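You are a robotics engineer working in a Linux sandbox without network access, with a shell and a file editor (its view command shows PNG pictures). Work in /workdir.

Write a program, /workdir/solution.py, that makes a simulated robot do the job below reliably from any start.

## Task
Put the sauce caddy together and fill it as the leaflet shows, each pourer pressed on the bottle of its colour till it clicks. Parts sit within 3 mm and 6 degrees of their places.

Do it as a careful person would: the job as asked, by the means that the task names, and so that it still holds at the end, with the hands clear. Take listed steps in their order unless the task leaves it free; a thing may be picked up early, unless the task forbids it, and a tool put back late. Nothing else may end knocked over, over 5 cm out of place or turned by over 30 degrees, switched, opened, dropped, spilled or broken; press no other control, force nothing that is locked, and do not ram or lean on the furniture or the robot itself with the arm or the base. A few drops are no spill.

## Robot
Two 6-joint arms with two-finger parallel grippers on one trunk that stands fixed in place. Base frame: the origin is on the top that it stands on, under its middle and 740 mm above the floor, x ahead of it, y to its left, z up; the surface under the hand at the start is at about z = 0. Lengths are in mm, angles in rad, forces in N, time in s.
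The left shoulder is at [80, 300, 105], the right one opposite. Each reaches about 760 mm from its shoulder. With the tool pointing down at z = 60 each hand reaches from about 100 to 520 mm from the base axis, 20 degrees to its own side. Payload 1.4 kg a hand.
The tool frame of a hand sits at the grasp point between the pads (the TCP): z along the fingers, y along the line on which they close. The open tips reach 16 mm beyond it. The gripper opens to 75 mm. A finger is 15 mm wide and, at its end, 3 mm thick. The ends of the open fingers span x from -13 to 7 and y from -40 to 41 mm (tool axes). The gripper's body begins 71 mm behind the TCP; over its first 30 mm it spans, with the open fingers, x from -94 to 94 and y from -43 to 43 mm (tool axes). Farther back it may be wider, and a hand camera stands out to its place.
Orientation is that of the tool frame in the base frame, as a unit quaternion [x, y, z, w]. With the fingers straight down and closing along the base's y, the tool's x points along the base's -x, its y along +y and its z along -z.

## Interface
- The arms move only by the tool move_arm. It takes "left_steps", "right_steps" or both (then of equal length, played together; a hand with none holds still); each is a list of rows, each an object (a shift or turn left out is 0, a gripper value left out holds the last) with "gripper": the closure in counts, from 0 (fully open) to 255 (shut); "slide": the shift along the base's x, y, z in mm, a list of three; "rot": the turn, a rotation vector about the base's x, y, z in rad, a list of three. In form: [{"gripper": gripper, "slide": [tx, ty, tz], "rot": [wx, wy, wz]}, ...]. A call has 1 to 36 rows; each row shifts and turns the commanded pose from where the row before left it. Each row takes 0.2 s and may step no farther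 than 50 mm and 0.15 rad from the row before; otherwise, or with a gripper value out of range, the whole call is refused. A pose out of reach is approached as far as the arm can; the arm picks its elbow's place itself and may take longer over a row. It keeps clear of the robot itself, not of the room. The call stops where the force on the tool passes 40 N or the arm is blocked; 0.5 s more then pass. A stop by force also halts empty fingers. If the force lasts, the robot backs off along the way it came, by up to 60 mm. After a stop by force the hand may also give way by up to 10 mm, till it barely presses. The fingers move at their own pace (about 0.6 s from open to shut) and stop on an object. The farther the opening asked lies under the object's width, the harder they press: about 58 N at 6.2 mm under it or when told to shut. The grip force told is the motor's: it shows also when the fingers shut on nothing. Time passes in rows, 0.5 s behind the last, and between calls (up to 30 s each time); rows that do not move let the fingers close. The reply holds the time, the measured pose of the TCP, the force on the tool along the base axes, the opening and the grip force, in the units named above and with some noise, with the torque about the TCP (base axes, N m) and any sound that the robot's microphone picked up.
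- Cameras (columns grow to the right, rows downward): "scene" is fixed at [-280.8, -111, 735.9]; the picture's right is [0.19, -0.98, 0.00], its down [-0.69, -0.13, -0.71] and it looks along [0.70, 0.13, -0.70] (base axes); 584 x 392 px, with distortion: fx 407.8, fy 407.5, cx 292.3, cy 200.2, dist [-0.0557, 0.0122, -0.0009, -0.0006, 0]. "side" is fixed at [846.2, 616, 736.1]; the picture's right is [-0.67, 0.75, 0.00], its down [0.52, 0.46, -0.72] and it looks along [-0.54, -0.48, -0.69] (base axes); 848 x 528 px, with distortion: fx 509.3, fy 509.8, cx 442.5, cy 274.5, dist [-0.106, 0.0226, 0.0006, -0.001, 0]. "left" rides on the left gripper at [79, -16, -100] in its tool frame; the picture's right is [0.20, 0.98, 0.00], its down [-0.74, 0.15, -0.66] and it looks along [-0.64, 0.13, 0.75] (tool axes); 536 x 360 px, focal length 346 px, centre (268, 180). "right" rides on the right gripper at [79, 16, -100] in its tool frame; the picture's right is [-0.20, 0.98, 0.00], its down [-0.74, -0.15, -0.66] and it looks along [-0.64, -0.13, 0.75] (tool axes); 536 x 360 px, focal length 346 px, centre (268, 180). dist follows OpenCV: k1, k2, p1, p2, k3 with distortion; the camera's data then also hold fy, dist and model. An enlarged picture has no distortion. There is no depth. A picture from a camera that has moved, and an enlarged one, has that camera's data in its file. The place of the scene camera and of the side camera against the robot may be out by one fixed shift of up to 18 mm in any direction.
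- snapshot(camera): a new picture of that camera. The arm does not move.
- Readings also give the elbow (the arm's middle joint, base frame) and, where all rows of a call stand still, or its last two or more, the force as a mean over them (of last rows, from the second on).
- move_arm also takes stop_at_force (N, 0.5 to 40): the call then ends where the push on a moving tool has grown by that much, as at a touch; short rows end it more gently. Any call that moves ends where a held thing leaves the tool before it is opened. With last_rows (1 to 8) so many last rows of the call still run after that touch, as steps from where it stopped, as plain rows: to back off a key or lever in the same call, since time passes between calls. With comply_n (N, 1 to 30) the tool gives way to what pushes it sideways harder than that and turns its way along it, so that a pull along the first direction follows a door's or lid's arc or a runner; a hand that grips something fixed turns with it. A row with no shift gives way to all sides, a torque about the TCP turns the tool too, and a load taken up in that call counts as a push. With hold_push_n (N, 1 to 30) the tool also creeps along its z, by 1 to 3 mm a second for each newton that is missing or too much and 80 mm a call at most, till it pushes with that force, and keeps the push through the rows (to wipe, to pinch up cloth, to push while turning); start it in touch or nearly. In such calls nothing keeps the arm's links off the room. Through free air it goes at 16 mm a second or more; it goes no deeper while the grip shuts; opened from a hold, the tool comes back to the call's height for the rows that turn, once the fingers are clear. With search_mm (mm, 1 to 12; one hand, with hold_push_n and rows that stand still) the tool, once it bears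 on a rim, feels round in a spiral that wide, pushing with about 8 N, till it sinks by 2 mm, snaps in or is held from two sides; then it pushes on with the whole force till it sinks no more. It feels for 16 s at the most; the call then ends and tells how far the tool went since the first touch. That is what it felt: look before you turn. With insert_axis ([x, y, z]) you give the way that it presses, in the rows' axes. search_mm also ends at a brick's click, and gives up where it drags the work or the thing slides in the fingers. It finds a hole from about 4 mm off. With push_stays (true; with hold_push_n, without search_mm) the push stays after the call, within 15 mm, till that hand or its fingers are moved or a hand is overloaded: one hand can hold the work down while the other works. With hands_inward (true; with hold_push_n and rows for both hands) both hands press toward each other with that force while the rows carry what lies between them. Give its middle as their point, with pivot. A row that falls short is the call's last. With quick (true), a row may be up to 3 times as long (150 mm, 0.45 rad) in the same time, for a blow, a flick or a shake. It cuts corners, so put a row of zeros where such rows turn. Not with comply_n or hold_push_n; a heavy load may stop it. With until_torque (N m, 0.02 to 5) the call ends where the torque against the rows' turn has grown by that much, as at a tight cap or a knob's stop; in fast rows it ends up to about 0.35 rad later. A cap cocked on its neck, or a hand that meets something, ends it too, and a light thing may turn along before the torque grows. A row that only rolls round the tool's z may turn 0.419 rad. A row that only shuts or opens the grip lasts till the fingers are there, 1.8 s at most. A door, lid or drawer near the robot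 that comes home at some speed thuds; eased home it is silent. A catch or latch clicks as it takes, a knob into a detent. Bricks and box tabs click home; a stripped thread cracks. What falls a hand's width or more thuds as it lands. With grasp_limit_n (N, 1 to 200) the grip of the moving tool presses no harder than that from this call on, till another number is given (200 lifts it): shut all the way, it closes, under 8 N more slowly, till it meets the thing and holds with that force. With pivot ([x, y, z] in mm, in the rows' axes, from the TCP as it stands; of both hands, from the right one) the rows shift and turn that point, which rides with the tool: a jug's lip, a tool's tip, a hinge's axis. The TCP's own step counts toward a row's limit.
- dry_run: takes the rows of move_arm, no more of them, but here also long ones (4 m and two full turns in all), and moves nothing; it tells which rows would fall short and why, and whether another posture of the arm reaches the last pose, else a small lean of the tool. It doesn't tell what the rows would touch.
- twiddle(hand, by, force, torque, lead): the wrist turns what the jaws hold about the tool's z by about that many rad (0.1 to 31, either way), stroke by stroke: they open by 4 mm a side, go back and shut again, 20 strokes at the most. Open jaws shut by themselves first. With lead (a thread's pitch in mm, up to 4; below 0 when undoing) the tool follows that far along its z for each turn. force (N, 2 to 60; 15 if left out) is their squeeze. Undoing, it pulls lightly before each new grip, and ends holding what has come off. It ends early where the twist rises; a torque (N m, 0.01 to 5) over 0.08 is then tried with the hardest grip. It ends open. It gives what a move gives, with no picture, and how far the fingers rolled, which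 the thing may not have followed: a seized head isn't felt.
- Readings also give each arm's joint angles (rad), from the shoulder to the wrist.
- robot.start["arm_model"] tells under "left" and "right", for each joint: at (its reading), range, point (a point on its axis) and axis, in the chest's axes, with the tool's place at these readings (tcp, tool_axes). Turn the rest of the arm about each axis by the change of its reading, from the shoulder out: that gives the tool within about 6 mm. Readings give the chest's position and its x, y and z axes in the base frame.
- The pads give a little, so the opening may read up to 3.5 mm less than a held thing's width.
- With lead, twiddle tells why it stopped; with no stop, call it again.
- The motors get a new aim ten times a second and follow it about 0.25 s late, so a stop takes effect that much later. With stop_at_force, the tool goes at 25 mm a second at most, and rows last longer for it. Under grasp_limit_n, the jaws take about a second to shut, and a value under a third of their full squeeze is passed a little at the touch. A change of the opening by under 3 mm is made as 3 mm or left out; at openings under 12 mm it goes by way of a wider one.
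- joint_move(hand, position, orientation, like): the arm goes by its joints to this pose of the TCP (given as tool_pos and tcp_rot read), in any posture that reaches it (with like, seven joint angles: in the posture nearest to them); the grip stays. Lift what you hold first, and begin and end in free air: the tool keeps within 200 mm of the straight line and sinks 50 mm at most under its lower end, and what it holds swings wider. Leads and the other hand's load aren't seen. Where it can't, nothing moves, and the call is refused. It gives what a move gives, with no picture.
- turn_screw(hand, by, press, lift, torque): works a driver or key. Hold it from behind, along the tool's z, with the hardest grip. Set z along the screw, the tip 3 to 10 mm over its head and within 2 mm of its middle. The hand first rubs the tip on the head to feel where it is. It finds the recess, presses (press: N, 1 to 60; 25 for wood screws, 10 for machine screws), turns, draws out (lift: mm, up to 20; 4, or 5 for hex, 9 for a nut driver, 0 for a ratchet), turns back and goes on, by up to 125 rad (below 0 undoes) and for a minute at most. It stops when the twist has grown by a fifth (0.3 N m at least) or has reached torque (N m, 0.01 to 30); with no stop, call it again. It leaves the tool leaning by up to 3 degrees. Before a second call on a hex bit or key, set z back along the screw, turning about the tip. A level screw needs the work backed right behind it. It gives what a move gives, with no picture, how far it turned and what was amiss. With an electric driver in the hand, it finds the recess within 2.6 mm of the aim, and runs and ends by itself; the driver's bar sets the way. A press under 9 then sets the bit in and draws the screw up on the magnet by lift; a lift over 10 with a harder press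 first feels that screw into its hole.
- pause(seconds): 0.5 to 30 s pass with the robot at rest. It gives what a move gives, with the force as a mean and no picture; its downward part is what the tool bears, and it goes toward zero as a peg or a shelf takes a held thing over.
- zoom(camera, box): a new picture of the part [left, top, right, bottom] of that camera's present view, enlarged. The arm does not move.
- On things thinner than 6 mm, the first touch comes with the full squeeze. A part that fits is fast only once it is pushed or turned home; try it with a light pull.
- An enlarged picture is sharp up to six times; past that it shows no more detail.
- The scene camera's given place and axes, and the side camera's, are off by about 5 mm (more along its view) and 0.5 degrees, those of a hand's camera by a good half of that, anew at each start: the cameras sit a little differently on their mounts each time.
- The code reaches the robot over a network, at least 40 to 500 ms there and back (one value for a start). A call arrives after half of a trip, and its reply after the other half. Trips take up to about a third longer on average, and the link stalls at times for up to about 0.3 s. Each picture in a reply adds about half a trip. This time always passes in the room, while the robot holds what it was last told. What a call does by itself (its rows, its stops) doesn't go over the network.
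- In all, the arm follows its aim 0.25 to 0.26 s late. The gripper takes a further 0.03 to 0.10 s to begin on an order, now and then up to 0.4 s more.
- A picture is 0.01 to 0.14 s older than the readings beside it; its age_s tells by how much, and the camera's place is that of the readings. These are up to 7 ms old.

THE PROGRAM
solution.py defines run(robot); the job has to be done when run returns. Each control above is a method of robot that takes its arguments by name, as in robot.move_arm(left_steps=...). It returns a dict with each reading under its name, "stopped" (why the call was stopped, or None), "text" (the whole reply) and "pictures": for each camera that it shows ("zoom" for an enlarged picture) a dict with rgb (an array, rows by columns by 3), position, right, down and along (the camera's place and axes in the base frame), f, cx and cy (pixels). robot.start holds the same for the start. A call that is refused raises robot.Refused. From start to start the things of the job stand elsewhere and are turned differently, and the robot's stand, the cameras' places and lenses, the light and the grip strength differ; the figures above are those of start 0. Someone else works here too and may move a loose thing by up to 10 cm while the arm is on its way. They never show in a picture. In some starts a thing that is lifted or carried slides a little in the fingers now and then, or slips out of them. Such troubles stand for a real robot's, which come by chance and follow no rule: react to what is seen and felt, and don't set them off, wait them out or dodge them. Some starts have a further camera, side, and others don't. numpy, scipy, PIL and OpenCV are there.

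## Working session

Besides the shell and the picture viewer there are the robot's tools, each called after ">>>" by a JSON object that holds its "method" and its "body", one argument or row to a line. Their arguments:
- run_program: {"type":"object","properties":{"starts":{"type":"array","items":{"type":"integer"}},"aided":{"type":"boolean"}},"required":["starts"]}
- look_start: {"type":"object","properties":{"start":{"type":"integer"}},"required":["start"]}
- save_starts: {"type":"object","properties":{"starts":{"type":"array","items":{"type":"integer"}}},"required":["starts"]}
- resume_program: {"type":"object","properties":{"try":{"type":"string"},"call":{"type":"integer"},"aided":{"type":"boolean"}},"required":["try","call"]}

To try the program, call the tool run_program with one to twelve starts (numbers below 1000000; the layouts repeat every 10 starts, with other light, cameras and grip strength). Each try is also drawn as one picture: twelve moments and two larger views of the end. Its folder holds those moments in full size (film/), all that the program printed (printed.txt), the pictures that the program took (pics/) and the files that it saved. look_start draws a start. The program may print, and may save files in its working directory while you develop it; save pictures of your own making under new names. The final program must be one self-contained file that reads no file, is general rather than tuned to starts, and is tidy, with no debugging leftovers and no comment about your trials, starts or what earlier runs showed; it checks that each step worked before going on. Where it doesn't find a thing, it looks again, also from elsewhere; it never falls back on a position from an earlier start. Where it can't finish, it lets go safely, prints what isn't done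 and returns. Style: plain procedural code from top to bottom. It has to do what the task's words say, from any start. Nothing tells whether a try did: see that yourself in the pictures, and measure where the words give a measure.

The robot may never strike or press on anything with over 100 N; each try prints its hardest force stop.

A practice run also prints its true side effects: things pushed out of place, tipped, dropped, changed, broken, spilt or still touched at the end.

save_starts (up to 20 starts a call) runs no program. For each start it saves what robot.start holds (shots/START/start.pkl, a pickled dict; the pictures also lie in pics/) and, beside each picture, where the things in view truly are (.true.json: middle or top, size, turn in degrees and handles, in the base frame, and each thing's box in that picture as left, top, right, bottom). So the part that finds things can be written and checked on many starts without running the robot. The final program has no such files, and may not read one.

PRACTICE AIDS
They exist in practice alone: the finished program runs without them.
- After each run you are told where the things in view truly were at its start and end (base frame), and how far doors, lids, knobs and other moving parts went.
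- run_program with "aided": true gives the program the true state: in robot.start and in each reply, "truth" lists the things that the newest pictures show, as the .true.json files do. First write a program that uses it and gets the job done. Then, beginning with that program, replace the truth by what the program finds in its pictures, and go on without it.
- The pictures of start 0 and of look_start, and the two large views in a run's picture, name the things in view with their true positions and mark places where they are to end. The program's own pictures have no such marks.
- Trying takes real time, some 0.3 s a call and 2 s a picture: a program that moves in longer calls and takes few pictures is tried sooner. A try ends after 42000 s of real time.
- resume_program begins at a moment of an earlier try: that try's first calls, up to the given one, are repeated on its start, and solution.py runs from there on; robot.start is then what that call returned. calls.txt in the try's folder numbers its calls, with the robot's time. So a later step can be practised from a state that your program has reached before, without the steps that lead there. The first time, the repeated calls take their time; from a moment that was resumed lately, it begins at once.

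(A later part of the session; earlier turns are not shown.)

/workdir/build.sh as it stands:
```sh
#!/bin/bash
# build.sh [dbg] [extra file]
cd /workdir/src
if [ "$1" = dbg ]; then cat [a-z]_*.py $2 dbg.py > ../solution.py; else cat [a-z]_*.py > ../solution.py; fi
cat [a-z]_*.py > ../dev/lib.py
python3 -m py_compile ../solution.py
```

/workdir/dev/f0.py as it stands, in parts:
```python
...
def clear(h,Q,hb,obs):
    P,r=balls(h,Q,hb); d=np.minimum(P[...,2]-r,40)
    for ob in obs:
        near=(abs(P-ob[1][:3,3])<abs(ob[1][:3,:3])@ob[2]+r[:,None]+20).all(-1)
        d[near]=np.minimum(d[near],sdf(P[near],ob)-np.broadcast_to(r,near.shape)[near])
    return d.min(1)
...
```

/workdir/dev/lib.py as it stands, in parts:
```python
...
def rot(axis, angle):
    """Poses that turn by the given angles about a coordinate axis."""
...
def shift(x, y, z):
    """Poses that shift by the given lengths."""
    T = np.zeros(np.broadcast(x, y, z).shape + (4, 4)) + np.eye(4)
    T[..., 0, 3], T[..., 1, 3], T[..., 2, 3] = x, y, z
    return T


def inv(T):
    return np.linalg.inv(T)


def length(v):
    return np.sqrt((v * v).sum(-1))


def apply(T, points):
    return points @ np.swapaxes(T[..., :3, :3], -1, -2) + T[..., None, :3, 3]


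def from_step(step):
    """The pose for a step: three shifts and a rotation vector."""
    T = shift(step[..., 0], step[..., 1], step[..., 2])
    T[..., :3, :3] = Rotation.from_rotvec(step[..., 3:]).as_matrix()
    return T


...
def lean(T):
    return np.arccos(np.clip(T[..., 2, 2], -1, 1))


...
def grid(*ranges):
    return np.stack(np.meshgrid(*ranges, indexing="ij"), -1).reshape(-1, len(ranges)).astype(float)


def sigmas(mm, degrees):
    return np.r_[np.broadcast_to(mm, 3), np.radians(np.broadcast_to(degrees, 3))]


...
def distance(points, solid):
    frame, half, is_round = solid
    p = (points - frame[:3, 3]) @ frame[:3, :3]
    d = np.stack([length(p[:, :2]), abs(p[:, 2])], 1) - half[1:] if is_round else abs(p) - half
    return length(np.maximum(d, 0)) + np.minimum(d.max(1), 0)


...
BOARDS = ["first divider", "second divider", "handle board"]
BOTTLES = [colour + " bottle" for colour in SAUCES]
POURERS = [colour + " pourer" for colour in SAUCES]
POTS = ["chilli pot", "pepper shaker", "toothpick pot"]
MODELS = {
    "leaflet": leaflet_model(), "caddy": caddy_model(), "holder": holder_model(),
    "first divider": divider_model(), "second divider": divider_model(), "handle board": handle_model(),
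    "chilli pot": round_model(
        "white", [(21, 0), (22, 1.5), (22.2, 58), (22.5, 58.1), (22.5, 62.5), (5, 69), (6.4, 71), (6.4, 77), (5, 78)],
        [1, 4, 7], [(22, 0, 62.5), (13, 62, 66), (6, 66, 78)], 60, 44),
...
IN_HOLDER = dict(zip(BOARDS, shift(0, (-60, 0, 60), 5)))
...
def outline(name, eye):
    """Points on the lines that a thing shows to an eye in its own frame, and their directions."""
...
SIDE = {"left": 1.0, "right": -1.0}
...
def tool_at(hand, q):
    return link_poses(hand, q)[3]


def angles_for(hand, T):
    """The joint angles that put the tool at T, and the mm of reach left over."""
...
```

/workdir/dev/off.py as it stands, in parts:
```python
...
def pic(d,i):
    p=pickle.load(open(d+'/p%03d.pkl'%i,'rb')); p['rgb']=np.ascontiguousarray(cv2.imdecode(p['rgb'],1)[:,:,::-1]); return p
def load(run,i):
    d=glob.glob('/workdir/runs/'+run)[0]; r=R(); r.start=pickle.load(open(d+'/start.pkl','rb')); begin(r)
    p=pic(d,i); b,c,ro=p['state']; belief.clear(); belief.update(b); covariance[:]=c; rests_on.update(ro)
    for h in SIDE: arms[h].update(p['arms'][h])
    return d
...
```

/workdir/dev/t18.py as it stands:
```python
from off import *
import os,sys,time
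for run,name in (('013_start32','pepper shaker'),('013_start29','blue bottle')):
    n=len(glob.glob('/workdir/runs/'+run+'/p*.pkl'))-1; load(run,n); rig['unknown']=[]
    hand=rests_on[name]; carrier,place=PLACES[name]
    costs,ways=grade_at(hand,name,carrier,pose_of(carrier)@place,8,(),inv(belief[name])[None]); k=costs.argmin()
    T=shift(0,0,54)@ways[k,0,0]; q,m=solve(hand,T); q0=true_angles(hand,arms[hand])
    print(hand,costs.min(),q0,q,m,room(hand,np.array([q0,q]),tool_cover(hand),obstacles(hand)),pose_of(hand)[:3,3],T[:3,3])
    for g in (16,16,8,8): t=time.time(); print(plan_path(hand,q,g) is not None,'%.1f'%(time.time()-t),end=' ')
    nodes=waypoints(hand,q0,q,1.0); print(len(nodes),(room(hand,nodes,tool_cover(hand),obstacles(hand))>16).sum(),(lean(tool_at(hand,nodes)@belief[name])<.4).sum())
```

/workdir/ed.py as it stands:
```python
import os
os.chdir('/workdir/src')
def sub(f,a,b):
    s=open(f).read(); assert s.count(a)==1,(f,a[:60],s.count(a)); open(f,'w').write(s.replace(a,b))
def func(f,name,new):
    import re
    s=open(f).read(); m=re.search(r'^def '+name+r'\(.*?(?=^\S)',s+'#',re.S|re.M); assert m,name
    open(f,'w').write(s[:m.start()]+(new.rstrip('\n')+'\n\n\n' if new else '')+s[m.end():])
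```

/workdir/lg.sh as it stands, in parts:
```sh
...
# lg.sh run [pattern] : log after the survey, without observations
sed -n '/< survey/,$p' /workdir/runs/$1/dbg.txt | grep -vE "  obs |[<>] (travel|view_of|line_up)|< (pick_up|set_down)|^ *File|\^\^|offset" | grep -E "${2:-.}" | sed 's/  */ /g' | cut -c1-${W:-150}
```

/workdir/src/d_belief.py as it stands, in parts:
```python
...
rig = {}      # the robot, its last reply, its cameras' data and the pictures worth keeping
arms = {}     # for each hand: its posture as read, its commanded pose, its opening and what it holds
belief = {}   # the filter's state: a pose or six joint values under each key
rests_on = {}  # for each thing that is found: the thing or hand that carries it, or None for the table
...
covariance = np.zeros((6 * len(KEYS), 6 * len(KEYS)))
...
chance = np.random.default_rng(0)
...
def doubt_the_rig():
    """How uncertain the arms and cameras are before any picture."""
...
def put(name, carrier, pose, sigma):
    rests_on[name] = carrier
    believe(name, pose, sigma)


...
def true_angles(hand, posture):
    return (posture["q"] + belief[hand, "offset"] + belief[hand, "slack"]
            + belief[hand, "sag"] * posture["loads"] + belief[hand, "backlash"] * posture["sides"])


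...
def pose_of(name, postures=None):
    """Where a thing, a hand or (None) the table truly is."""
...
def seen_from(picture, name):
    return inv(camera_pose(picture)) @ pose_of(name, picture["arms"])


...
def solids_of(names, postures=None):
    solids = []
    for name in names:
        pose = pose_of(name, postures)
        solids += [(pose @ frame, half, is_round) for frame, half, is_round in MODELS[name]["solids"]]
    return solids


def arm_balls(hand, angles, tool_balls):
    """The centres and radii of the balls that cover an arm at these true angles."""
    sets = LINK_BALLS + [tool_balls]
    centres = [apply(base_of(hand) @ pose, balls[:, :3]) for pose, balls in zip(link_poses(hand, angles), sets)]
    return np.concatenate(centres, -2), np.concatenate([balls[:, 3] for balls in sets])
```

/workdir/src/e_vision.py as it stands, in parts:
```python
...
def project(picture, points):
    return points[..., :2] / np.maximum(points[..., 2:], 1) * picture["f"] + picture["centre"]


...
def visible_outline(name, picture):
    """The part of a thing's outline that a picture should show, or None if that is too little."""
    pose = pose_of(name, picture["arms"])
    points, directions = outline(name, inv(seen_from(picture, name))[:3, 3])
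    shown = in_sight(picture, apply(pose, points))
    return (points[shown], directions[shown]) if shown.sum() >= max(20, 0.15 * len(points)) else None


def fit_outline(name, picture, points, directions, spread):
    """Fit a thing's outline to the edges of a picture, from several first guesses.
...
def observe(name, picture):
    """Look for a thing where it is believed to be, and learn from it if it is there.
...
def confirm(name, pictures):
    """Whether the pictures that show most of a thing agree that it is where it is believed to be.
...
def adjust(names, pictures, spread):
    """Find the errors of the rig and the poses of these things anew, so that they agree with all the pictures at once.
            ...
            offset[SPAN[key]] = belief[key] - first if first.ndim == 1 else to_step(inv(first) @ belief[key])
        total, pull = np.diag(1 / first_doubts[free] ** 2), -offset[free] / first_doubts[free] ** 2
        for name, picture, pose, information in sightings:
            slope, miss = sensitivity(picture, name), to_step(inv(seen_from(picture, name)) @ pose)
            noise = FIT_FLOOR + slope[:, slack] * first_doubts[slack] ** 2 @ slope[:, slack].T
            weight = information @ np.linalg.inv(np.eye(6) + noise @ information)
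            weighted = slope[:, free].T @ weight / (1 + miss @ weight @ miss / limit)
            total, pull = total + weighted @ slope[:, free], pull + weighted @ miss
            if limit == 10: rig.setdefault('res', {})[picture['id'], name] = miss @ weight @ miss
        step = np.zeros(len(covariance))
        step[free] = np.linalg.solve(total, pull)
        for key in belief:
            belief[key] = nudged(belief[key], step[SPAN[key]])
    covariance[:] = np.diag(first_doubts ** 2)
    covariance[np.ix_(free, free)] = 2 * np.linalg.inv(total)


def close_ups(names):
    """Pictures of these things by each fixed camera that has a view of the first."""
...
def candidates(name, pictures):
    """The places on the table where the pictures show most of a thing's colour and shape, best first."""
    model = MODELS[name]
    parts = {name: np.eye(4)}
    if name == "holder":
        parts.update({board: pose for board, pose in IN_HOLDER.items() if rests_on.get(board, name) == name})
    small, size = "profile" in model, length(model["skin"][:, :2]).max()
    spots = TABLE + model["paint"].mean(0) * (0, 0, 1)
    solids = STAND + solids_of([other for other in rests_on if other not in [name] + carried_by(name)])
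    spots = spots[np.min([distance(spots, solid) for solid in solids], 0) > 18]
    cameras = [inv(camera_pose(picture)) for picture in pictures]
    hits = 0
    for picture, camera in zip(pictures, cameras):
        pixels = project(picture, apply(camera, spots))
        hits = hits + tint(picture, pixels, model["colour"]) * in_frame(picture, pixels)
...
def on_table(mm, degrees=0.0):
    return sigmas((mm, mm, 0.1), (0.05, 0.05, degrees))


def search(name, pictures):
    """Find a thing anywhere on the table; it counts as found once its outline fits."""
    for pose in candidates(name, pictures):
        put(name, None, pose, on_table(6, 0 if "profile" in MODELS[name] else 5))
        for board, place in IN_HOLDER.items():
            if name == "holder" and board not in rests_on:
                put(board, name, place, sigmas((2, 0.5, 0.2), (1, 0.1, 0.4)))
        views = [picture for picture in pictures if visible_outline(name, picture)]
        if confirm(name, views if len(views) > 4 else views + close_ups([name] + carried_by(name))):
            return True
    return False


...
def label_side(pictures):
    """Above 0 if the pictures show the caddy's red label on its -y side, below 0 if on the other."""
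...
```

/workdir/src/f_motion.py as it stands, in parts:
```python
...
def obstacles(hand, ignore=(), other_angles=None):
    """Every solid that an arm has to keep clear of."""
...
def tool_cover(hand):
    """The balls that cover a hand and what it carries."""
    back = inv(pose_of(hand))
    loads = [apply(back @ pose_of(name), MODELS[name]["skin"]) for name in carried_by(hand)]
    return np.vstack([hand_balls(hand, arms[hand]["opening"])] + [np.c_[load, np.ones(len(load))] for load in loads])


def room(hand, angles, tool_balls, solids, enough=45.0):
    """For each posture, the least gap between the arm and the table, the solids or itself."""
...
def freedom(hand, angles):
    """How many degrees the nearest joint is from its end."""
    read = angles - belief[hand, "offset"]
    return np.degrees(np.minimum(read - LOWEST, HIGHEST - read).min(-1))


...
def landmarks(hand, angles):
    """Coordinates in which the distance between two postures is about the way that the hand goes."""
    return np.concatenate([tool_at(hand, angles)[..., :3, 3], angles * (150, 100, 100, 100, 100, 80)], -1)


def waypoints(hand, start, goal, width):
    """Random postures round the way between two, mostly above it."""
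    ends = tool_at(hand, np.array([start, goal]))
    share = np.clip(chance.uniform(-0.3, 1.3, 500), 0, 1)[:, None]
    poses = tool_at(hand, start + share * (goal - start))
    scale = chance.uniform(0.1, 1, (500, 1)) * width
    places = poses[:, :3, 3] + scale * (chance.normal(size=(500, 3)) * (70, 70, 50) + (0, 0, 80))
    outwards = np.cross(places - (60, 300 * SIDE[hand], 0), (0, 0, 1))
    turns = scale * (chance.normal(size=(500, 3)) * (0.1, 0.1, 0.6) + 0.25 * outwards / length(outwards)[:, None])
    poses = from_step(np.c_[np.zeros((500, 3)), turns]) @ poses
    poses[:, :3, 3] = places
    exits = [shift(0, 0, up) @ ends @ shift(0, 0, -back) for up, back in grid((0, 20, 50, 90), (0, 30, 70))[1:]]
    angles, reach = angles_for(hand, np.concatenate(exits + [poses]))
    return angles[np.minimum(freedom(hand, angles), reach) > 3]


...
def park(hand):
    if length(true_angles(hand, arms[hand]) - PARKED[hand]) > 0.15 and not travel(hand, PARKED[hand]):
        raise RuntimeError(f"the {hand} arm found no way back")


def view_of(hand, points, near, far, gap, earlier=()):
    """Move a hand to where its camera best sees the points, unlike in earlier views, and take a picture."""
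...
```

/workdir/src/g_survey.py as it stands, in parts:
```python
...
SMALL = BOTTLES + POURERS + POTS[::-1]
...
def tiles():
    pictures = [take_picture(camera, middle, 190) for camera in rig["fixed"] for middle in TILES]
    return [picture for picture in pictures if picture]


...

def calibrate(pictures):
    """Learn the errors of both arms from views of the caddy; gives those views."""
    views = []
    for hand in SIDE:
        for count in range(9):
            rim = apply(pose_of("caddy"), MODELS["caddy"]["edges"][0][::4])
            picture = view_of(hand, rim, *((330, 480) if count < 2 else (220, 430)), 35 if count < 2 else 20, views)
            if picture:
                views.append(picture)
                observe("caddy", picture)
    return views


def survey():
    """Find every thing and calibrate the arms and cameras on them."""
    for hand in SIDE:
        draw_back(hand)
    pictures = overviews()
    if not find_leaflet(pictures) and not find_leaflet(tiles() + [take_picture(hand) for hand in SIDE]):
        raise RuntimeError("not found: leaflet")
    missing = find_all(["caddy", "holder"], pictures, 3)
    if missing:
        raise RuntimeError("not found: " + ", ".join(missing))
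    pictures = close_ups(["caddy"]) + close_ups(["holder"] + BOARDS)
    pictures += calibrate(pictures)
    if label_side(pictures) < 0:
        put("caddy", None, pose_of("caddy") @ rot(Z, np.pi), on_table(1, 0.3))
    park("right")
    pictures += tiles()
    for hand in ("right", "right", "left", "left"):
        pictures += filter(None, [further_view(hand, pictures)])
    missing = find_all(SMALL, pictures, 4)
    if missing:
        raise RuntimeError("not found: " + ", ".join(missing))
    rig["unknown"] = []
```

```bash
cd /workdir && grep -m1 STOPPED runs/013_start32/dbg.txt; sed -n '/^ 323 plan blue bottle/,/^ 367 plan/p' runs/013_start32/dbg.txt | sed 's/  */ /g' | cut -c1-150 | grep -v "travel" | tail -42
```

```text
 164 STOPPED stopped in row 3 (left hand): the force on the tool changed by as much as was asked; the commanded pose now lies on the row's line, as far along as the tool got
 323 plan blue bottle left cost 0.7 tilt 0 [ 0. 0. 64.]
 323 > pick_up blue bottle left
 332 obs 108 left blue bottle OK sup 0.63 d2 5 n 151 step [-0.3 -0.3 -0.2 0.2 0.1 0. ] sig [1.3 1.3 0.8]
 342 < pick_up None cpu 0.8
 342 truth blue bottle err [-6.5 -0.1 -0.1] tilt 0
 342 > set_down blue bottle caddy
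 352 > line_up blue bottle left caddy
 352 obs 109 left blue bottle OK sup 0.63 d2 10 n 86 step [-2.1 -0.3 -2.4 -0.6 -0. -0. ] sig [1.4 0.7 1.5]
 352 obs 111 side blue bottle OK sup 0.80 d2 11 n 83 step [ 1.5 -1. -1.4 0.1 0.3 -0. ] sig [0.9 0.8 0.9]
 352 obs 110 scene blue bottle OK sup 0.70 d2 6 n 77 step [-0.4 0.5 -0.4 -0.1 -0.1 0. ] sig [0.5 0.5 0.7]
 352 obs 111 side caddy OK sup 0.86 d2 0 n 423 step [-0.1 0.1 -0. 0. 0. 0. ] sig [1.1 1.1 0.5]
 352 obs 110 scene caddy OK sup 0.84 d2 1 n 441 step [-0. 0.2 0. 0. -0. -0. ] sig [0.5 0.4 0.4]
 356 obs 112 left blue bottle OK sup 0.67 d2 6 n 88 step [-0.8 -0.3 -1. -0.2 -0.1 0. ] sig [1.1 0.4 1.1]
 356 obs 114 side blue bottle OK sup 0.79 d2 3 n 80 step [ 0.3 -0.2 -0.4 0.1 0.1 0. ] sig [0.8 0.6 0.8]
 356 obs 113 scene blue bottle OK sup 0.68 d2 5 n 47 step [-0.1 -0.5 -0.3 0.1 -0. 0. ] sig [0.5 0.5 0.6]
 356 obs 114 side caddy OK sup 0.86 d2 0 n 421 step [ 0. -0.1 -0. 0. 0. 0. ] sig [1.1 1.1 0.5]
 356 obs 113 scene caddy OK sup 0.84 d2 1 n 440 step [-0. 0.2 -0. 0. -0. -0. ] sig [0.5 0.4 0.4]
 358 obs 115 left blue bottle OK sup 0.70 d2 1 n 86 step [-0.4 -0.1 -0.2 -0.1 0.4 0. ] sig [1.1 0.4 1.1]
 358 obs 117 side blue bottle OK sup 0.77 d2 5 n 82 step [ 0.7 0.3 0.2 0.2 -0.2 -0. ] sig [0.8 0.5 0.7]
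 358 obs 116 scene blue bottle OK sup 0.66 d2 1 n 48 step [-0.2 -0. -0.2 0. -0.1 0. ] sig [0.5 0.4 0.6]
 358 obs 117 side caddy OK sup 0.86 d2 0 n 421 step [ 0. -0.1 -0. 0. 0. 0. ] sig [1.1 1.1 0.5]
 358 obs 116 scene caddy OK sup 0.84 d2 0 n 440 step [-0. 0.2 0. 0. -0. -0. ] sig [0.5 0.4 0.4]
 358 < line_up None cpu 0.7
 358 truth blue bottle err [-5.7 -0.5 0.2] tilt 2
 358 truth caddy err [-6. -1.3 0.1] yaw -0.4 tilt 0
 361 lowered blue bottle h 5.2 F [ 0.3 -0.7 -1. ]
 364 STOPPED stopped in row 3 (left hand): the force on the tool changed by as much as was asked; the commanded pose now lies on the row's line, as fa
 364 seated blue bottle h 0.8 F [-1.4 1.4 1. ] [ 0.1 -0. 0.8 0. -0. -0. ]
 367 obs 120 side caddy OK sup 0.85 d2 0 n 428 step [ 0. -0.1 0. -0. 0. 0. ] sig [1.1 1.1 0.5]
 367 obs 119 scene caddy OK sup 0.84 d2 0 n 442 step [-0.1 0.1 -0. 0. -0. -0. ] sig [0.5 0.4 0.4]
 367 obs 120 side blue bottle OK sup 0.83 d2 6 n 43 step [ 2. 2.3 0.2 -0.1 -0. -0. ] sig [1.5 1.5 0.5]
 367 placed blue bottle [ 2. 2.2 0. -0. -0. 0. ]
 367 < set_down None cpu 2.2
 367 truth blue bottle err [-5.5 -1.7 -0.2] tilt 0
 367 truth caddy err [-6. -1.4 0.2] yaw -0.4 tilt 0
 367 plan blue bottle left cost 1.8 tilt 20 [ 0. 0. 64.]
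```

```bash
cd /workdir && cat dev/crop.py dev/show.py; cd dev && python3 crop.py 013_start32 "blue bottle" 108 109 111 110 115 120
```

```text
# crop.py run name ids... : enlarged crops round the fitted outline of one thing (bare | marked)
import sys,pickle,cv2,numpy as np,glob
d=glob.glob('/workdir/runs/'+sys.argv[1])[0]; name=sys.argv[2]; M=[]
f=open(d+'/marks.pkl','rb')
try:
    while True: M.append(pickle.load(f))
except Exception: pass
ims=[]; S=400 if len(sys.argv)<=11 else 270
for i in map(int,sys.argv[3:]):
    p=pickle.load(open(d+'/p%03d.pkl'%i,'rb')); im=cv2.imdecode(p['rgb'],1); im=np.clip(255*(im/255.)**.75,0,255).astype('u1')
    ms={m[1]:m for m in M if m[0]==i}; px=ms[name][3] if name in ms else np.array([[0,0],im.shape[1::-1]]); c=(px.min(0)+px.max(0))/2; r=max(25,(1.1 if name in ms else 1)*abs(px-c).max()*(1.5 if 'pourer' in name else 1.1)); k=S/2/r
    im=cv2.warpAffine(im,np.array([[k,0,S/2-k*c[0]],[0,k,S/2-k*c[1]]]),(S,S),flags=cv2.INTER_CUBIC)
    for n,m in ms.items():
        for u,v in (m[3]-c)*k+S/2: cv2.circle(im,(int(round(u)),int(round(v))),1,((0,255,0) if n==name else (255,255,0)) if m[2] else (255,0,255),-1)
    cv2.putText(im,'%d %s'%(i,p['camera']),(3,14),0,.5,(0,255,255)); ims.append(im)
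n=min(len(ims),1620//S)
while len(ims)%n: ims.append(ims[0]*0)
cv2.imwrite('/workdir/m.png',np.vstack([np.hstack(ims[i:i+n]) for i in range(0,len(ims),n)]))
# show.py run ids... : pictures with the fitted outlines
import sys,pickle,cv2,numpy as np,glob
d=glob.glob('/workdir/runs/'+sys.argv[1])[0]; M=[]
f=open(d+'/marks.pkl','rb')
try:
    while True: M.append(pickle.load(f))
except Exception: pass
ims=[]; a=sys.argv[2:]; W=int(a.pop(0)[1:]) if a[0][0]=='w' else 536; bare=a[0]=='bare' and a.pop(0)
for i in map(int,a):
    p=pickle.load(open(d+'/p%03d.pkl'%i,'rb')); im=cv2.imdecode(p['rgb'],1); im=np.clip(255*(im/255.)**.75,0,255).astype('u1'); k=W/im.shape[1]
    im=cv2.resize(im,None,fx=k,fy=k,interpolation=cv2.INTER_AREA if k<1 else cv2.INTER_CUBIC)
    for n,m in ({m[1]:m for m in M if m[0]==i} if not bare else {}).items():
        for u,v in ((m[3]+.5)*k).astype(int):
            if 0<=u<im.shape[1] and 0<=v<im.shape[0]: im[v,u]=(0,255,0) if m[2] else (255,0,255)
    cv2.putText(im,'%d %s'%(i,p['camera']),(3,14),0,.5,(0,255,255)); c=np.zeros((int(W*.675),W,3),'u1'); c[:im.shape[0]]=im[:len(c),:W]; ims.append(c)
n=max(1,min(len(ims),1620//W))
while len(ims)%n: ims.append(ims[0]*0)
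cv2.imwrite('/workdir/m.png',np.vstack([np.hstack(ims[i:i+n]) for i in range(0,len(ims),n)]))
```

View /workdir/m.png

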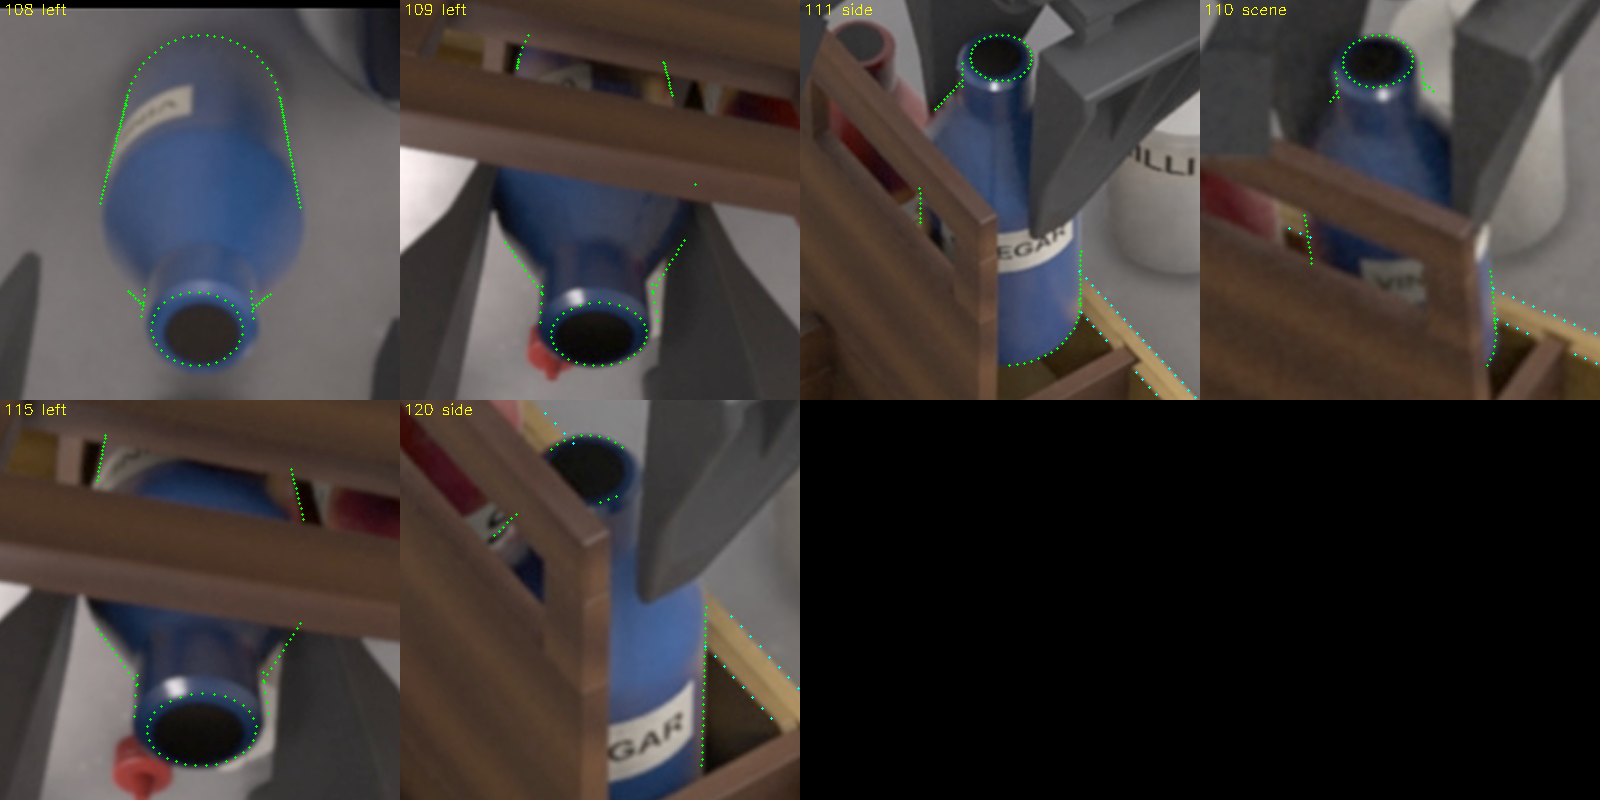

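```bash
cd /workdir/dev && ls -d ../runs/01[23]_* && cat > t20.py <<'E'
# edge maps in (r,z) for the round things
from off import *
import sys,os
kinds={'bottle':BOTTLES,'pourer':POURERS,'chilli':['chilli pot'],'pepper':['pepper shaker'],'tooth':['toothpick pot']}
acc={}
for d in sorted(glob.glob('/workdir/runs/'+sys.argv[1])):
    if not os.path.exists(d+'/survey.pkl'): continue
    run=os.path.basename(d); n=len(glob.glob(d+'/p*.pkl'))
    try: b,c,ro,ar=pickle.load(open(d+'/survey.pkl','rb'))
    except Exception: continue
    t=open(d+'/dbg.txt').read(); t=t[:t.index('< survey')]
    obs=[(int(i),nm) for i,nm,s in re.findall(r'obs (\d+) \w+ (\w+ \w+) OK sup ([\d.]+)',t) if nm in SMALL]
    load(run,0)
    for i,nm in dict.fromkeys(obs):
        belief.clear(); belief.update(b); covariance[:]=c; rests_on.clear(); rests_on.update(ro); p=pic(d,i)
        l=visible_outline(nm,p)
        if not l: continue
        T=seen_from(p,nm); res=p['f']/length(T[:3,3])
        if res<1.5 or len(l[0])<0.4*len(outline(nm,inv(T)[:3,3])[0]): continue
        sp=np.diag(sigmas((1,1,.1),.05)**2); T,inf,sup=fit_outline(nm,p,*l,sp)
        if sup<.7: continue
        k=[k for k in kinds if nm in kinds[k]][0]; H=MODELS[nm]['profile'][:,1].max()+4
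        R,Zs=np.meshgrid(np.arange(0.5,26,.25),np.arange(-3,H,.25)); eye=inv(T)[:3,3]; az=np.arctan2(eye[1],eye[0]); im=p['rgb'].astype('f4')
        def edge(P,D):
            a=project(p,apply(T,P.reshape(-1,3))); tg=project(p,apply(T,(P+.1*D).reshape(-1,3)))-a; nn=tg[:,::-1]*(1,-1)/length(tg)[:,None]
            g=lambda q: cv2.remap(im,q.reshape(R.shape+(2,)).astype('f4'),None,1,borderMode=1)
            A,B=g(a+.7*nn),g(a-.7*nn); return np.minimum(length(A-B)/((A+B).mean(-1)/2+20),.5)
        rim=lambda angs: np.mean([edge(np.stack([R*np.cos(a),R*np.sin(a),Zs],-1),np.array([-np.sin(a),np.cos(a),0])) for a in az+np.radians(angs)],0)
        sil=np.mean([edge(np.stack([R*np.cos(az+s*np.arccos(R/length(eye[:2]))),R*np.sin(az+s*np.arccos(R/length(eye[:2]))),Zs],-1),np.array([0,0,1.])) for s in(-1,1)],0)
        acc.setdefault(k,[]).append([rim(range(-80,81,20)),rim(range(0,360,20)),sil])
ims=[]
for k,v in acc.items():
    m=np.mean(v,0); print(k,len(v)); prof=MODELS[kinds[k][0]]['profile']; row=[]
    for j in range(3):
        a=cv2.resize(cv2.applyColorMap((255*m[j]/m[j].max()).astype('u1'),cv2.COLORMAP_INFERNO),None,fx=1,fy=2)
        for r,z in prof: cv2.circle(a,(int((r-.5)*4),int((z+3)*8)),2,(0,255,0),-1)
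        c=np.zeros((900,a.shape[1]+3,3),'u1'); c[:len(a),:-3]=a; row.append(c[::-1])
        if j<2:
            pk=(m[j]==cv2.dilate(m[j],np.ones((9,9))))&(m[j]>.55*m[j].max())
            print('  ',j,[(.5+x/4,y/4-3,round(float(m[j][y,x]),2)) for y,x in zip(*np.nonzero(pk))])
    print('   sil',[(z,.5+m[2][int((z+3)*4)][12:].argmax()/4+3) for z in range(4,int(prof[:,1].max()),8 if k!='pourer' else 3)])
    ims+=row
cv2.imwrite('/workdir/m.png',np.hstack(ims))
E
time python3 t20.py '01[23]_*' 2>&1 | sed 's/np.float64//g'
```

```text
../runs/012_start20
../runs/012_start22
../runs/012_start23
../runs/012_start26
../runs/012_start31
../runs/012_start38
../runs/013_start29
../runs/013_start32
../runs/013_start38
pourer 2
   0 [((3.0), (-3.0), 0.3), ((14.5), (0.0), 0.28), ((14.5), (15.0), 0.37), ((1.75), (30.0), 0.5), ((0.5), (33.5), 0.35)]
   1 [((14.5), (15.5), 0.36), ((0.5), (27.5), 0.37), ((1.75), (30.0), 0.5)]
   sil [(4, (12.25)), (7, (14.5)), (10, (14.5)), (13, (14.5)), (16, (14.5)), (19, (14.25)), (22, (14.0)), (25, (13.25)), (28, (12.0))]
tooth 1
   0 [((0.5), (32.75), 0.29), ((1.0), (67.75), 0.5), ((1.25), (67.75), 0.5), ((1.25), (68.0), 0.5), ((1.5), (68.0), 0.5), ((1.25), (68.25), 0.5), ((1.5), (68.25), 0.5), ((1.75), (68.25), 0.5), ((1.25), (68.5), 0.5), ((1.5), (68.5), 0.5), ((1.75), (68.5), 0.5), ((2.0), (68.5), 0.5), ((1.5), (68.75), 0.5), ((1.75), (68.75), 0.5), ((2.0), (68.75), 0.5), ((1.5), (69.0), 0.5), ((1.75), (69.0), 0.5), ((2.0), (69.0), 0.5), ((2.25), (69.0), 0.5), ((1.75), (69.25), 0.5), ((2.0), (69.25), 0.5), ((2.25), (69.25), 0.5), ((2.5), (69.25), 0.5), ((1.75), (69.5), 0.5), ((2.0), (69.5), 0.5), ((2.25), (69.5), 0.5), ((2.5), (69.5), 0.5), ((2.75), (69.5), 0.5), ((2.0), (69.75), 0.5), ((2.25), (69.75), 0.5), ((2.5), (69.75), 0.5), ((2.75), (69.75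), 0.5), ((2.0), (70.0), 0.5), ((2.25), (70.0), 0.5), ((2.5), (70.0), 0.5), ((2.75), (70.0), 0.5), ((3.0), (70.0), 0.5), ((2.0), (70.25), 0.5), ((2.25), (70.25), 0.5), ((2.5), (70.25), 0.5), ((2.75), (70.25), 0.5), ((3.0), (70.25), 0.5), ((3.25), (70.25), 0.5), ((2.25), (70.5), 0.5), ((2.5), (70.5), 0.5), ((2.75), (70.5), 0.5), ((3.0), (70.5), 0.5), ((3.25), (70.5), 0.5), ((2.25), (70.75), 0.5), ((2.5), (70.75), 0.5), ((2.75), (70.75), 0.5), ((3.0), (70.75), 0.5), ((3.25), (70.75), 0.5), ((2.5), (71.0), 0.5), ((2.75), (71.0), 0.5), ((3.0), (71.0), 0.5), ((3.25), (71.0), 0.5), ((2.75), (71.25), 0.5), ((3.0), (71.25), 0.5), ((3.25), (71.25), 0.5), ((3.0), (71.5), 0.5), ((3.25), (71.5), 0.5), ((3.0), (71.75), 0.5), ((3.25), (71.75), 0.5), ((0.5), (73.75), 0.41)]
   1 [((0.5), (67.5), 0.44), ((2.5), (69.5), 0.5), ((2.75), (69.5), 0.5), ((2.25), (69.75), 0.5), ((2.5), (69.75), 0.5), ((2.75), (69.75), 0.5), ((2.25), (70.0), 0.5), ((2.5), (70.0), 0.5), ((2.75), (70.0), 0.5), ((3.0), (70.0), 0.5), ((2.25), (70.25), 0.5), ((2.5), (70.25), 0.5), ((2.75), (70.25), 0.5), ((3.0), (70.25), 0.5), ((3.25), (70.25), 0.5), ((2.25), (70.5), 0.5), ((2.5), (70.5), 0.5), ((2.75), (70.5), 0.5), ((3.0), (70.5), 0.5), ((3.25), (70.5), 0.5), ((2.25), (70.75), 0.5), ((2.5), (70.75), 0.5), ((2.75), (70.75), 0.5), ((3.0), (70.75), 0.5), ((2.5), (71.0), 0.5), ((2.75), (71.0), 0.5), ((3.0), (71.0), 0.5), ((2.75), (71.25), 0.5), ((1.0), (73.25), 0.45)]
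   sil [(4, (23.25)), (12, (22.75)), (20, (21.75)), (28, (21.5)), (36, (21.5)), (44, (17.75)), (52, (21.75)), (60, (22.0)), (68, (21.75))]
chilli 4
   0 [((0.5), (20.0), 0.27), ((2.25), (22.75), 0.26), ((3.75), (25.25), 0.28), ((7.25), (27.0), 0.19), ((9.75), (30.0), 0.2), ((11.5), (32.0), 0.21), ((12.5), (33.75), 0.21), ((15.0), (36.5), 0.19), ((23.0), (63.0), 0.33)]
   1 [((0.75), (20.75), 0.24), ((3.5), (24.75), 0.2), ((22.75), (62.5), 0.32)]
   sil [(4, (22.0)), (12, (22.0)), (20, (4.75)), (28, (22.25)), (36, (22.25)), (44, (22.25)), (52, (21.25)), (60, (22.75)), (68, (22.25)), (76, (20.0))]
bottle 3
   0 [((1.25), (15.0), 0.32), ((3.0), (17.25), 0.29), ((7.25), (23.75), 0.22), ((9.75), (27.0), 0.21), ((14.75), (30.75), 0.21), ((12.5), (31.0), 0.2), ((2.25), (33.5), 0.18), ((14.75), (34.75), 0.21), ((18.0), (35.5), 0.2), ((19.25), (37.25), 0.2), ((20.75), (39.25), 0.2), ((22.25), (42.25), 0.19), ((20.5), (55.75), 0.18), ((22.25), (57.5), 0.2), ((0.75), (89.5), 0.26), ((2.25), (96.25), 0.3), ((4.25), (98.25), 0.26), ((6.75), (101.5), 0.26), ((9.5), (105.0), 0.2)]
   1 [((0.5), (14.0), 0.28), ((3.0), (17.5), 0.23), ((1.5), (19.75), 0.18), ((7.25), (23.75), 0.17), ((2.75), (29.25), 0.17), ((0.5), (88.75), 0.2), ((1.5), (91.5), 0.24), ((0.5), (93.75), 0.27), ((4.25), (98.25), 0.16), ((10.0), (100.0), 0.18), ((6.75), (101.75), 0.23)]
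   sil [(4, (21.75)), (12, (21.5)), (20, (21.75)), (28, (14.0)), (36, (20.5)), (44, (21.0)), (52, (22.0)), (60, (22.0)), (68, (21.25)), (76, (19.25)), (84, (14.0)), (92, (9.25)), (100, (9.75))]
real	0m4.215s
user	0m4.108s
sys	0m0.164s
```

View /workdir/m.png

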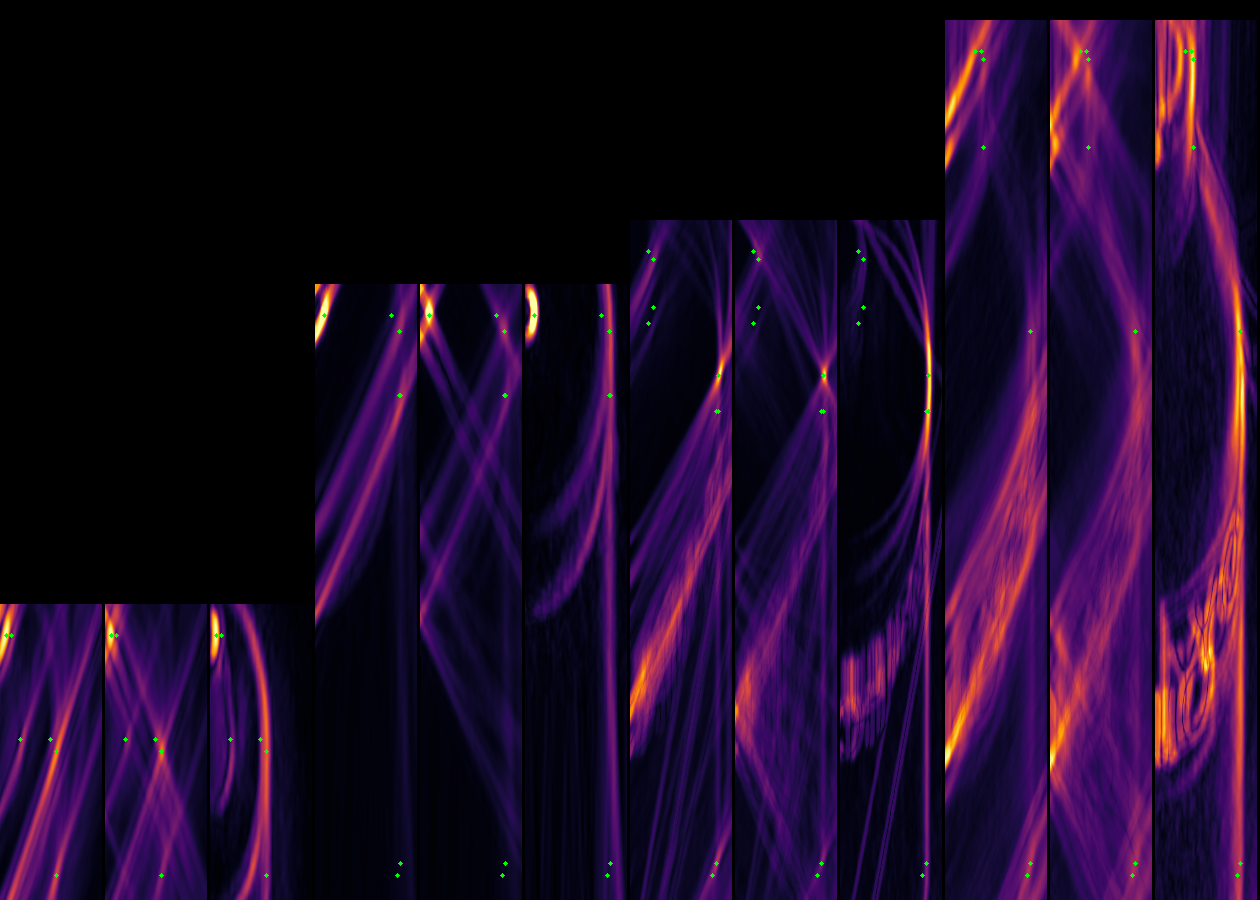

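```bash
cd /workdir && cat > e_tmp.py <<'E'
from ed import *
sub('e_vision.py',"""            if limit == 10: rig.setdefault('res', {})[picture['id'], name] = miss @ weight @ miss
""","")
sub('e_vision.py',"""        for board, place in IN_HOLDER.items():
            if name == "holder" and board not in rests_on:
                put(board, name, place, sigmas((2, 0.5, 0.2), (1, 0.1, 0.4)))
""","""        if name == "holder":
            rack([board for board in BOARDS if board not in rests_on])
""")
sub('e_vision.py',"def search(name, pictures):",'''def rack(boards):
    for board in boards:
        put(board, "holder", IN_HOLDER[board], sigmas((2, 0.5, 0.2), (1, 0.1, 0.4)))


def search(name, pictures):''')
func('g_survey.py','calibrate','''def calibrate():
    """Learn the errors of the arms and cameras from many views of the caddy; gives the pictures."""
    found = {name: pose_of(name) for name in ("caddy", "holder")}
    fixed, views = close_ups(["caddy"]) + close_ups(["holder"] + BOARDS), []
    for hand in SIDE:
        for count in range(9):
            rim = apply(pose_of("caddy"), MODELS["caddy"]["edges"][0][::4])
            picture = view_of(hand, rim, *((330, 480) if count < 2 else (220, 430)), 35 if count < 2 else 20, views)
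            if picture:
                views.append(picture)
                observe("caddy", picture)
    park("right")
    # One by one the views were good enough to steer by; now weigh them all together.
    doubt_the_rig()
    for name, pose in found.items():
        put(name, None, pose, on_table(20, 5))
    rack(BOARDS)
    for name in found:
        confirm(name, fixed)
    adjust(["caddy"], fixed + views, None)
    for spread in ((2.5, 1), (1, 0.4)):
        if label_side(fixed + views) < 0:
            put("caddy", None, pose_of("caddy") @ rot(Z, np.pi), on_table(20, 5))
        adjust([*found, *BOARDS], fixed + views, spread)
    return fixed + views
''')
sub('g_survey.py','''    pictures = close_ups(["caddy"]) + close_ups(["holder"] + BOARDS)
    pictures += calibrate(pictures)
    if label_side(pictures) < 0:
        put("caddy", None, pose_of("caddy") @ rot(Z, np.pi), on_table(1, 0.3))
    park("right")
    pictures += tiles()
''','''    pictures = calibrate() + tiles()
''')
sub('f_motion.py','''    exits = [shift(0, 0, up) @ ends @ shift(0, 0, -back) for up, back in grid((0, 20, 50, 90), (0, 30, 70))[1:]]
    angles, reach = angles_for(hand, np.concatenate(exits + [poses]))
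''','''    exits = [shift(0, 0, up) @ ends @ shift(0, 0, -back) for up, back in grid((0, 40, 90), (0, 50))[1:]]
    angles, reach = angles_for(hand, np.concatenate(exits + [poses]))
''')
func('f_motion.py','plan_path','''def way_out(hand, angles, gaps_at, gap):
    """Corners of a short way from a posture to one with a gap round it; it never comes nearer to anything."""
    corners, strides = [angles], np.arange(1, 13)
    for _ in range(3):
        here, tool = gaps_at(corners[-1][None])[0], tool_at(hand, corners[-1])
        if here > gap:
            break
        moves = np.vstack([(0, 0, 1, 0, 0, 0), np.r_[-tool[:3, 2], 0, 0, 0], chance.normal(size=(60, 6)) + (0, 0, 0.5, 0, 0, 0)])
        poses = from_step(moves * (0, 0, 0, 0.008, 0.008, 0.015)) @ tool
        poses[:, :3, 3] = tool[:3, 3] + 7 * moves[:, :3] / length(moves[:, :3])[:, None]
        ways = corners[-1] + strides[:, None] * (angles_for(hand, poses)[0] - corners[-1])[:, None]
        gaps = gaps_at(ways.reshape(-1, 6)).reshape(len(moves), -1)
        gaps[freedom(hand, ways) < min(2, freedom(hand, corners[-1]) - 0.1)] = -np.inf
        scores = np.minimum(gaps, gap + 4) - 0.1 * strides
        scores[np.minimum.accumulate(gaps, 1) < here - 0.3] = -np.inf
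        if scores.max() > here:
            corners.append(ways.reshape(-1, 6)[scores.argmax()])
    return corners


def plan_path(hand, goal, gap):
    """Corners of a way to a posture that keeps a gap to everything and a load upright, or None."""
    start, cover, solids = true_angles(hand, arms[hand]), tool_cover(hand), obstacles(hand)
    grips = [belief[name] for name in rests_on if rests_on[name] == hand]
    most_lean = [max(0.4, lean(tool_at(hand, np.array([start, goal])) @ grip).max() + 0.1) for grip in grips]

    def gaps_at(angles):
        gaps = room(hand, angles, cover, solids, gap + 5)
        for grip, most in zip(grips, most_lean):
            gaps[lean(tool_at(hand, angles) @ grip) > most] = -np.inf
        return gaps

    def passable(a, b):
        way = np.linspace(a, b, int(length(landmarks(hand, a) - landmarks(hand, b)) / 10) + 3)
        return gaps_at(way[1::4]).min() > least and gaps_at(way).min() > least

    leaving, arriving = (way_out(hand, end, gaps_at, gap) for end in (start, goal))
    ends = np.array([leaving[-1], arriving[-1]])
    least = min(gap, gaps_at(ends).min() - 1)
    if least < 2:
        return None
    if passable(*ends):
        return leaving + arriving[::-1]
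    for width in (1.0, 1.6):
        nodes = waypoints(hand, *ends, width)[:220]
        nodes = np.vstack([ends, nodes[gaps_at(nodes) > least]])
        marks = landmarks(hand, nodes)
        cost, cleared = cdist(marks, marks) ** 1.15 + 120, set()
        for _ in range(250):
            total, before = dijkstra(cost, indices=1, return_predecessors=True)
            if np.isinf(total[0]):
                break
            route = [0]
            while route[-1] != 1:
                route.append(before[route[-1]])
            for a, b in zip(route, route[1:]):
                if (a, b) not in cleared and not passable(nodes[a], nodes[b]):
                    cost[a, b] = cost[b, a] = np.inf
                    break
                cleared.add((a, b))
            else:
                return leaving + list(nodes[route[1:-1]]) + arriving[::-1]
    return None
''')
E
python3 e_tmp.py && ./build.sh && cd dev && sed -i 's/print(plan_path(hand,q,g) is not None,/r=plan_path(hand,q,g); print(r and [tool_at(hand,c)[:3,3].round().tolist() for c in r],r and room(hand,np.array(r),tool_cover(hand),obstacles(hand)),/; s/,end=. .)/)/' t18.py && python3 t18.py
```

```text
left 0.5457901416853971 [1.18 0.49 1.25 1.41 1.55 1.88] [0.38 0.32 1.5  1.35 1.56 1.29] 12.339152657188283 [45.    4.63] [170.83 -92.53 117.04] [354.65 133.56 119.75]
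None None 3.5
None None 4.3
None None 4.2
None None 4.2
353 192 351
left 0.44535136626551225 [1.41 0.6  1.08 1.43 1.4  1.75] [0.5  0.17 1.67 1.27 1.38 1.72] 16.55459158396251 [45.    4.78] [  58.54 -145.33  120.69] [314.44  69.75 125.43]
None None 3.1
None None 3.0
None None 3.1
None None 3.4
307 157 304
```

```bash
cd /workdir/dev && cat >> t18.py <<'E'
    cover,solids=tool_cover(hand),obstacles(hand); G=lambda a: room(hand,a,cover,solids,21)
    for _ in range(3):
        w=way_out(hand,q,G,16); print([tool_at(hand,c)[:3,3].round().tolist() for c in w],G(np.array(w)))
    c,r=arm_balls(hand,q,cover); names=[n for n in rests_on if n!=name]
    for n in names:
        d=np.min([distance(c,s) for s in solids_of([n])],0)-r
        if d.min()<25: k=d.argmin(); print(n,d.min().round(1),k-15,cover[k-15] if k>=15 else '')
E
sed -i 's/for g in (16,16,8,8)/for g in ()/' t18.py; python3 t18.py
```

```text
left 0.5457901416853971 [1.18 0.49 1.25 1.41 1.55 1.88] [0.38 0.32 1.5  1.35 1.56 1.29] 12.339152657188283 [45.    4.63] [170.83 -92.53 117.04] [354.65 133.56 119.75]
338 175 337
[[357.0, 133.0, 116.0], [372.0, 148.0, 133.0]] [ 4.63 21.  ]
[[357.0, 133.0, 116.0], [378.0, 147.0, 126.0]] [ 4.63 21.  ]
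[[357.0, 133.0, 116.0], [361.0, 159.0, 125.0]] [ 4.63 21.  ]
caddy 14.3 108 [-21.65   0.    60.02   1.  ]
first divider 14.6 114 [  0.35 -22.    59.96   1.  ]
second divider 14.8 110 [ 0.35 22.   59.96  1.  ]
handle board 4.6 112 [22.35  0.   59.9   1.  ]
blue bottle 13.2 112 [22.35  0.   59.9   1.  ]
blue pourer 20.4 136 [22.21  0.   11.15  1.  ]
chilli pot 15.0 114 [  0.35 -22.    59.96   1.  ]
left 0.44535136626551225 [1.41 0.6  1.08 1.43 1.4  1.75] [0.5  0.17 1.67 1.27 1.38 1.72] 16.55459158396251 [45.    4.78] [  58.54 -145.33  120.69] [314.44  69.75 125.43]
316 159 314
[[315.0, 76.0, 129.0], [321.0, 95.0, 136.0]] [ 4.78 20.03]
[[315.0, 76.0, 129.0], [320.0, 96.0, 135.0]] [ 4.78 19.97]
[[315.0, 76.0, 129.0], [319.0, 94.0, 138.0]] [ 4.78 21.  ]
caddy 14.4 108 [-33.42  -0.    58.96   1.  ]
first divider 14.0 110 [-11.95  21.8   62.78   1.  ]
second divider 14.6 114 [-11.95 -21.8   62.78   1.  ]
handle board 4.8 112 [ 9.51  0.   66.6   1.  ]
red bottle 15.9 110 [-11.95  21.8   62.78   1.  ]
```

```bash
cd /workdir && cat > e_tmp.py <<'E'
from ed import *
sub('f_motion.py','''    def passable(a, b):
        way = np.linspace(a, b, int(length(landmarks(hand, a) - landmarks(hand, b)) / 10) + 3)
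        return gaps_at(way[1::4]).min() > least and gaps_at(way).min() > least
''','''    def snag(a, b):
        """The tightest posture between two if it is too tight, else None."""
        way = np.linspace(a, b, int(length(landmarks(hand, a) - landmarks(hand, b)) / 10) + 3)
        for part in (way[1::3], way):
            gaps = gaps_at(part)
            if gaps.min() < least:
                return part[gaps.argmin()]
        return None
''')
sub('f_motion.py','    if passable(*ends):','    if snag(*ends) is None:')
sub('f_motion.py','''        cost, cleared = cdist(marks, marks) ** 1.15 + 120, set()
        for _ in range(250):
            total, before = dijkstra(cost, indices=1, return_predecessors=True)
''','''        spans, cleared = cdist(marks, marks) + 1e-6, np.zeros((len(nodes), len(nodes)), bool)
        cost, risk = spans + 80, np.zeros(spans.shape)
        for _ in range(150):
            total, before = dijkstra(cost + risk * ~cleared, indices=1, return_predecessors=True)
''')
sub('f_motion.py','''                if (a, b) not in cleared and not passable(nodes[a], nodes[b]):
                    cost[a, b] = cost[b, a] = np.inf
                    break
                cleared.add((a, b))
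''','''                tight = None if cleared[a, b] else snag(nodes[a], nodes[b])
                if tight is not None:
                    cost[a, b] = cost[b, a] = np.inf
                    away = length(marks - landmarks(hand, tight))
                    risk += 100 * np.exp(-(away[:, None] + away - spans) / 25)  # for links that pass near it
                    break
                cleared[a, b] = cleared[b, a] = True
''')
E
python3 e_tmp.py && ./build.sh && cd dev && sed -i 's/for g in ()/for g in (16,16,16,16)/' t18.py && sed -i '/cover,solids=tool_cover/,$d' t18.py && python3 t18.py
```

```text
left 0.5457901416853971 [1.18 0.49 1.25 1.41 1.55 1.88] [0.38 0.32 1.5  1.35 1.56 1.29] 12.339152657188283 [45.    4.63] [170.83 -92.53 117.04] [354.65 133.56 119.75]
[[174.0, -94.0, 117.0], [343.0, -84.0, 147.0], [424.0, 92.0, 162.0], [387.0, 156.0, 152.0], [366.0, 158.0, 125.0], [357.0, 133.0, 116.0]] [45.   45.   26.27 40.72 22.09  4.63] 0.5
[[174.0, -94.0, 117.0], [403.0, 25.0, 194.0], [392.0, 128.0, 155.0], [367.0, 149.0, 124.0], [357.0, 133.0, 116.0]] [45.   45.   20.06 21.02  4.63] 0.4
[[174.0, -94.0, 117.0], [407.0, 48.0, 190.0], [401.0, 142.0, 197.0], [373.0, 149.0, 131.0], [357.0, 133.0, 116.0]] [45.   40.36 45.   22.02  4.63] 0.4
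[[174.0, -94.0, 117.0], [387.0, 40.0, 180.0], [400.0, 111.0, 210.0], [396.0, 142.0, 141.0], [357.0, 133.0, 116.0]] [45.   23.94 36.25 20.93  4.63] 0.5
328 195 327
left 0.44535136626551225 [1.41 0.6  1.08 1.43 1.4  1.75] [0.5  0.17 1.67 1.27 1.38 1.72] 16.55459158396251 [45.    4.78] [  58.54 -145.33  120.69] [314.44  69.75 125.43]
[[61.0, -141.0, 128.0], [105.0, -39.0, 209.0], [226.0, 148.0, 203.0], [318.0, 93.0, 151.0], [315.0, 76.0, 129.0]] [45.   45.   45.   20.26  4.78] 0.3
[[61.0, -141.0, 128.0], [134.0, 0.0, 197.0], [247.0, 137.0, 205.0], [317.0, 94.0, 139.0], [315.0, 76.0, 129.0]] [45.   45.   35.98 22.37  4.78] 0.3
[[61.0, -141.0, 128.0], [50.0, -70.0, 151.0], [239.0, 140.0, 203.0], [322.0, 92.0, 140.0], [315.0, 76.0, 129.0]] [45.   19.08 43.1  20.19  4.78] 0.3
[[61.0, -141.0, 128.0], [142.0, 59.0, 220.0], [280.0, 133.0, 216.0], [322.0, 102.0, 137.0], [315.0, 76.0, 129.0]] [45.   45.   45.   21.36  4.78] 0.3
300 142 296
```

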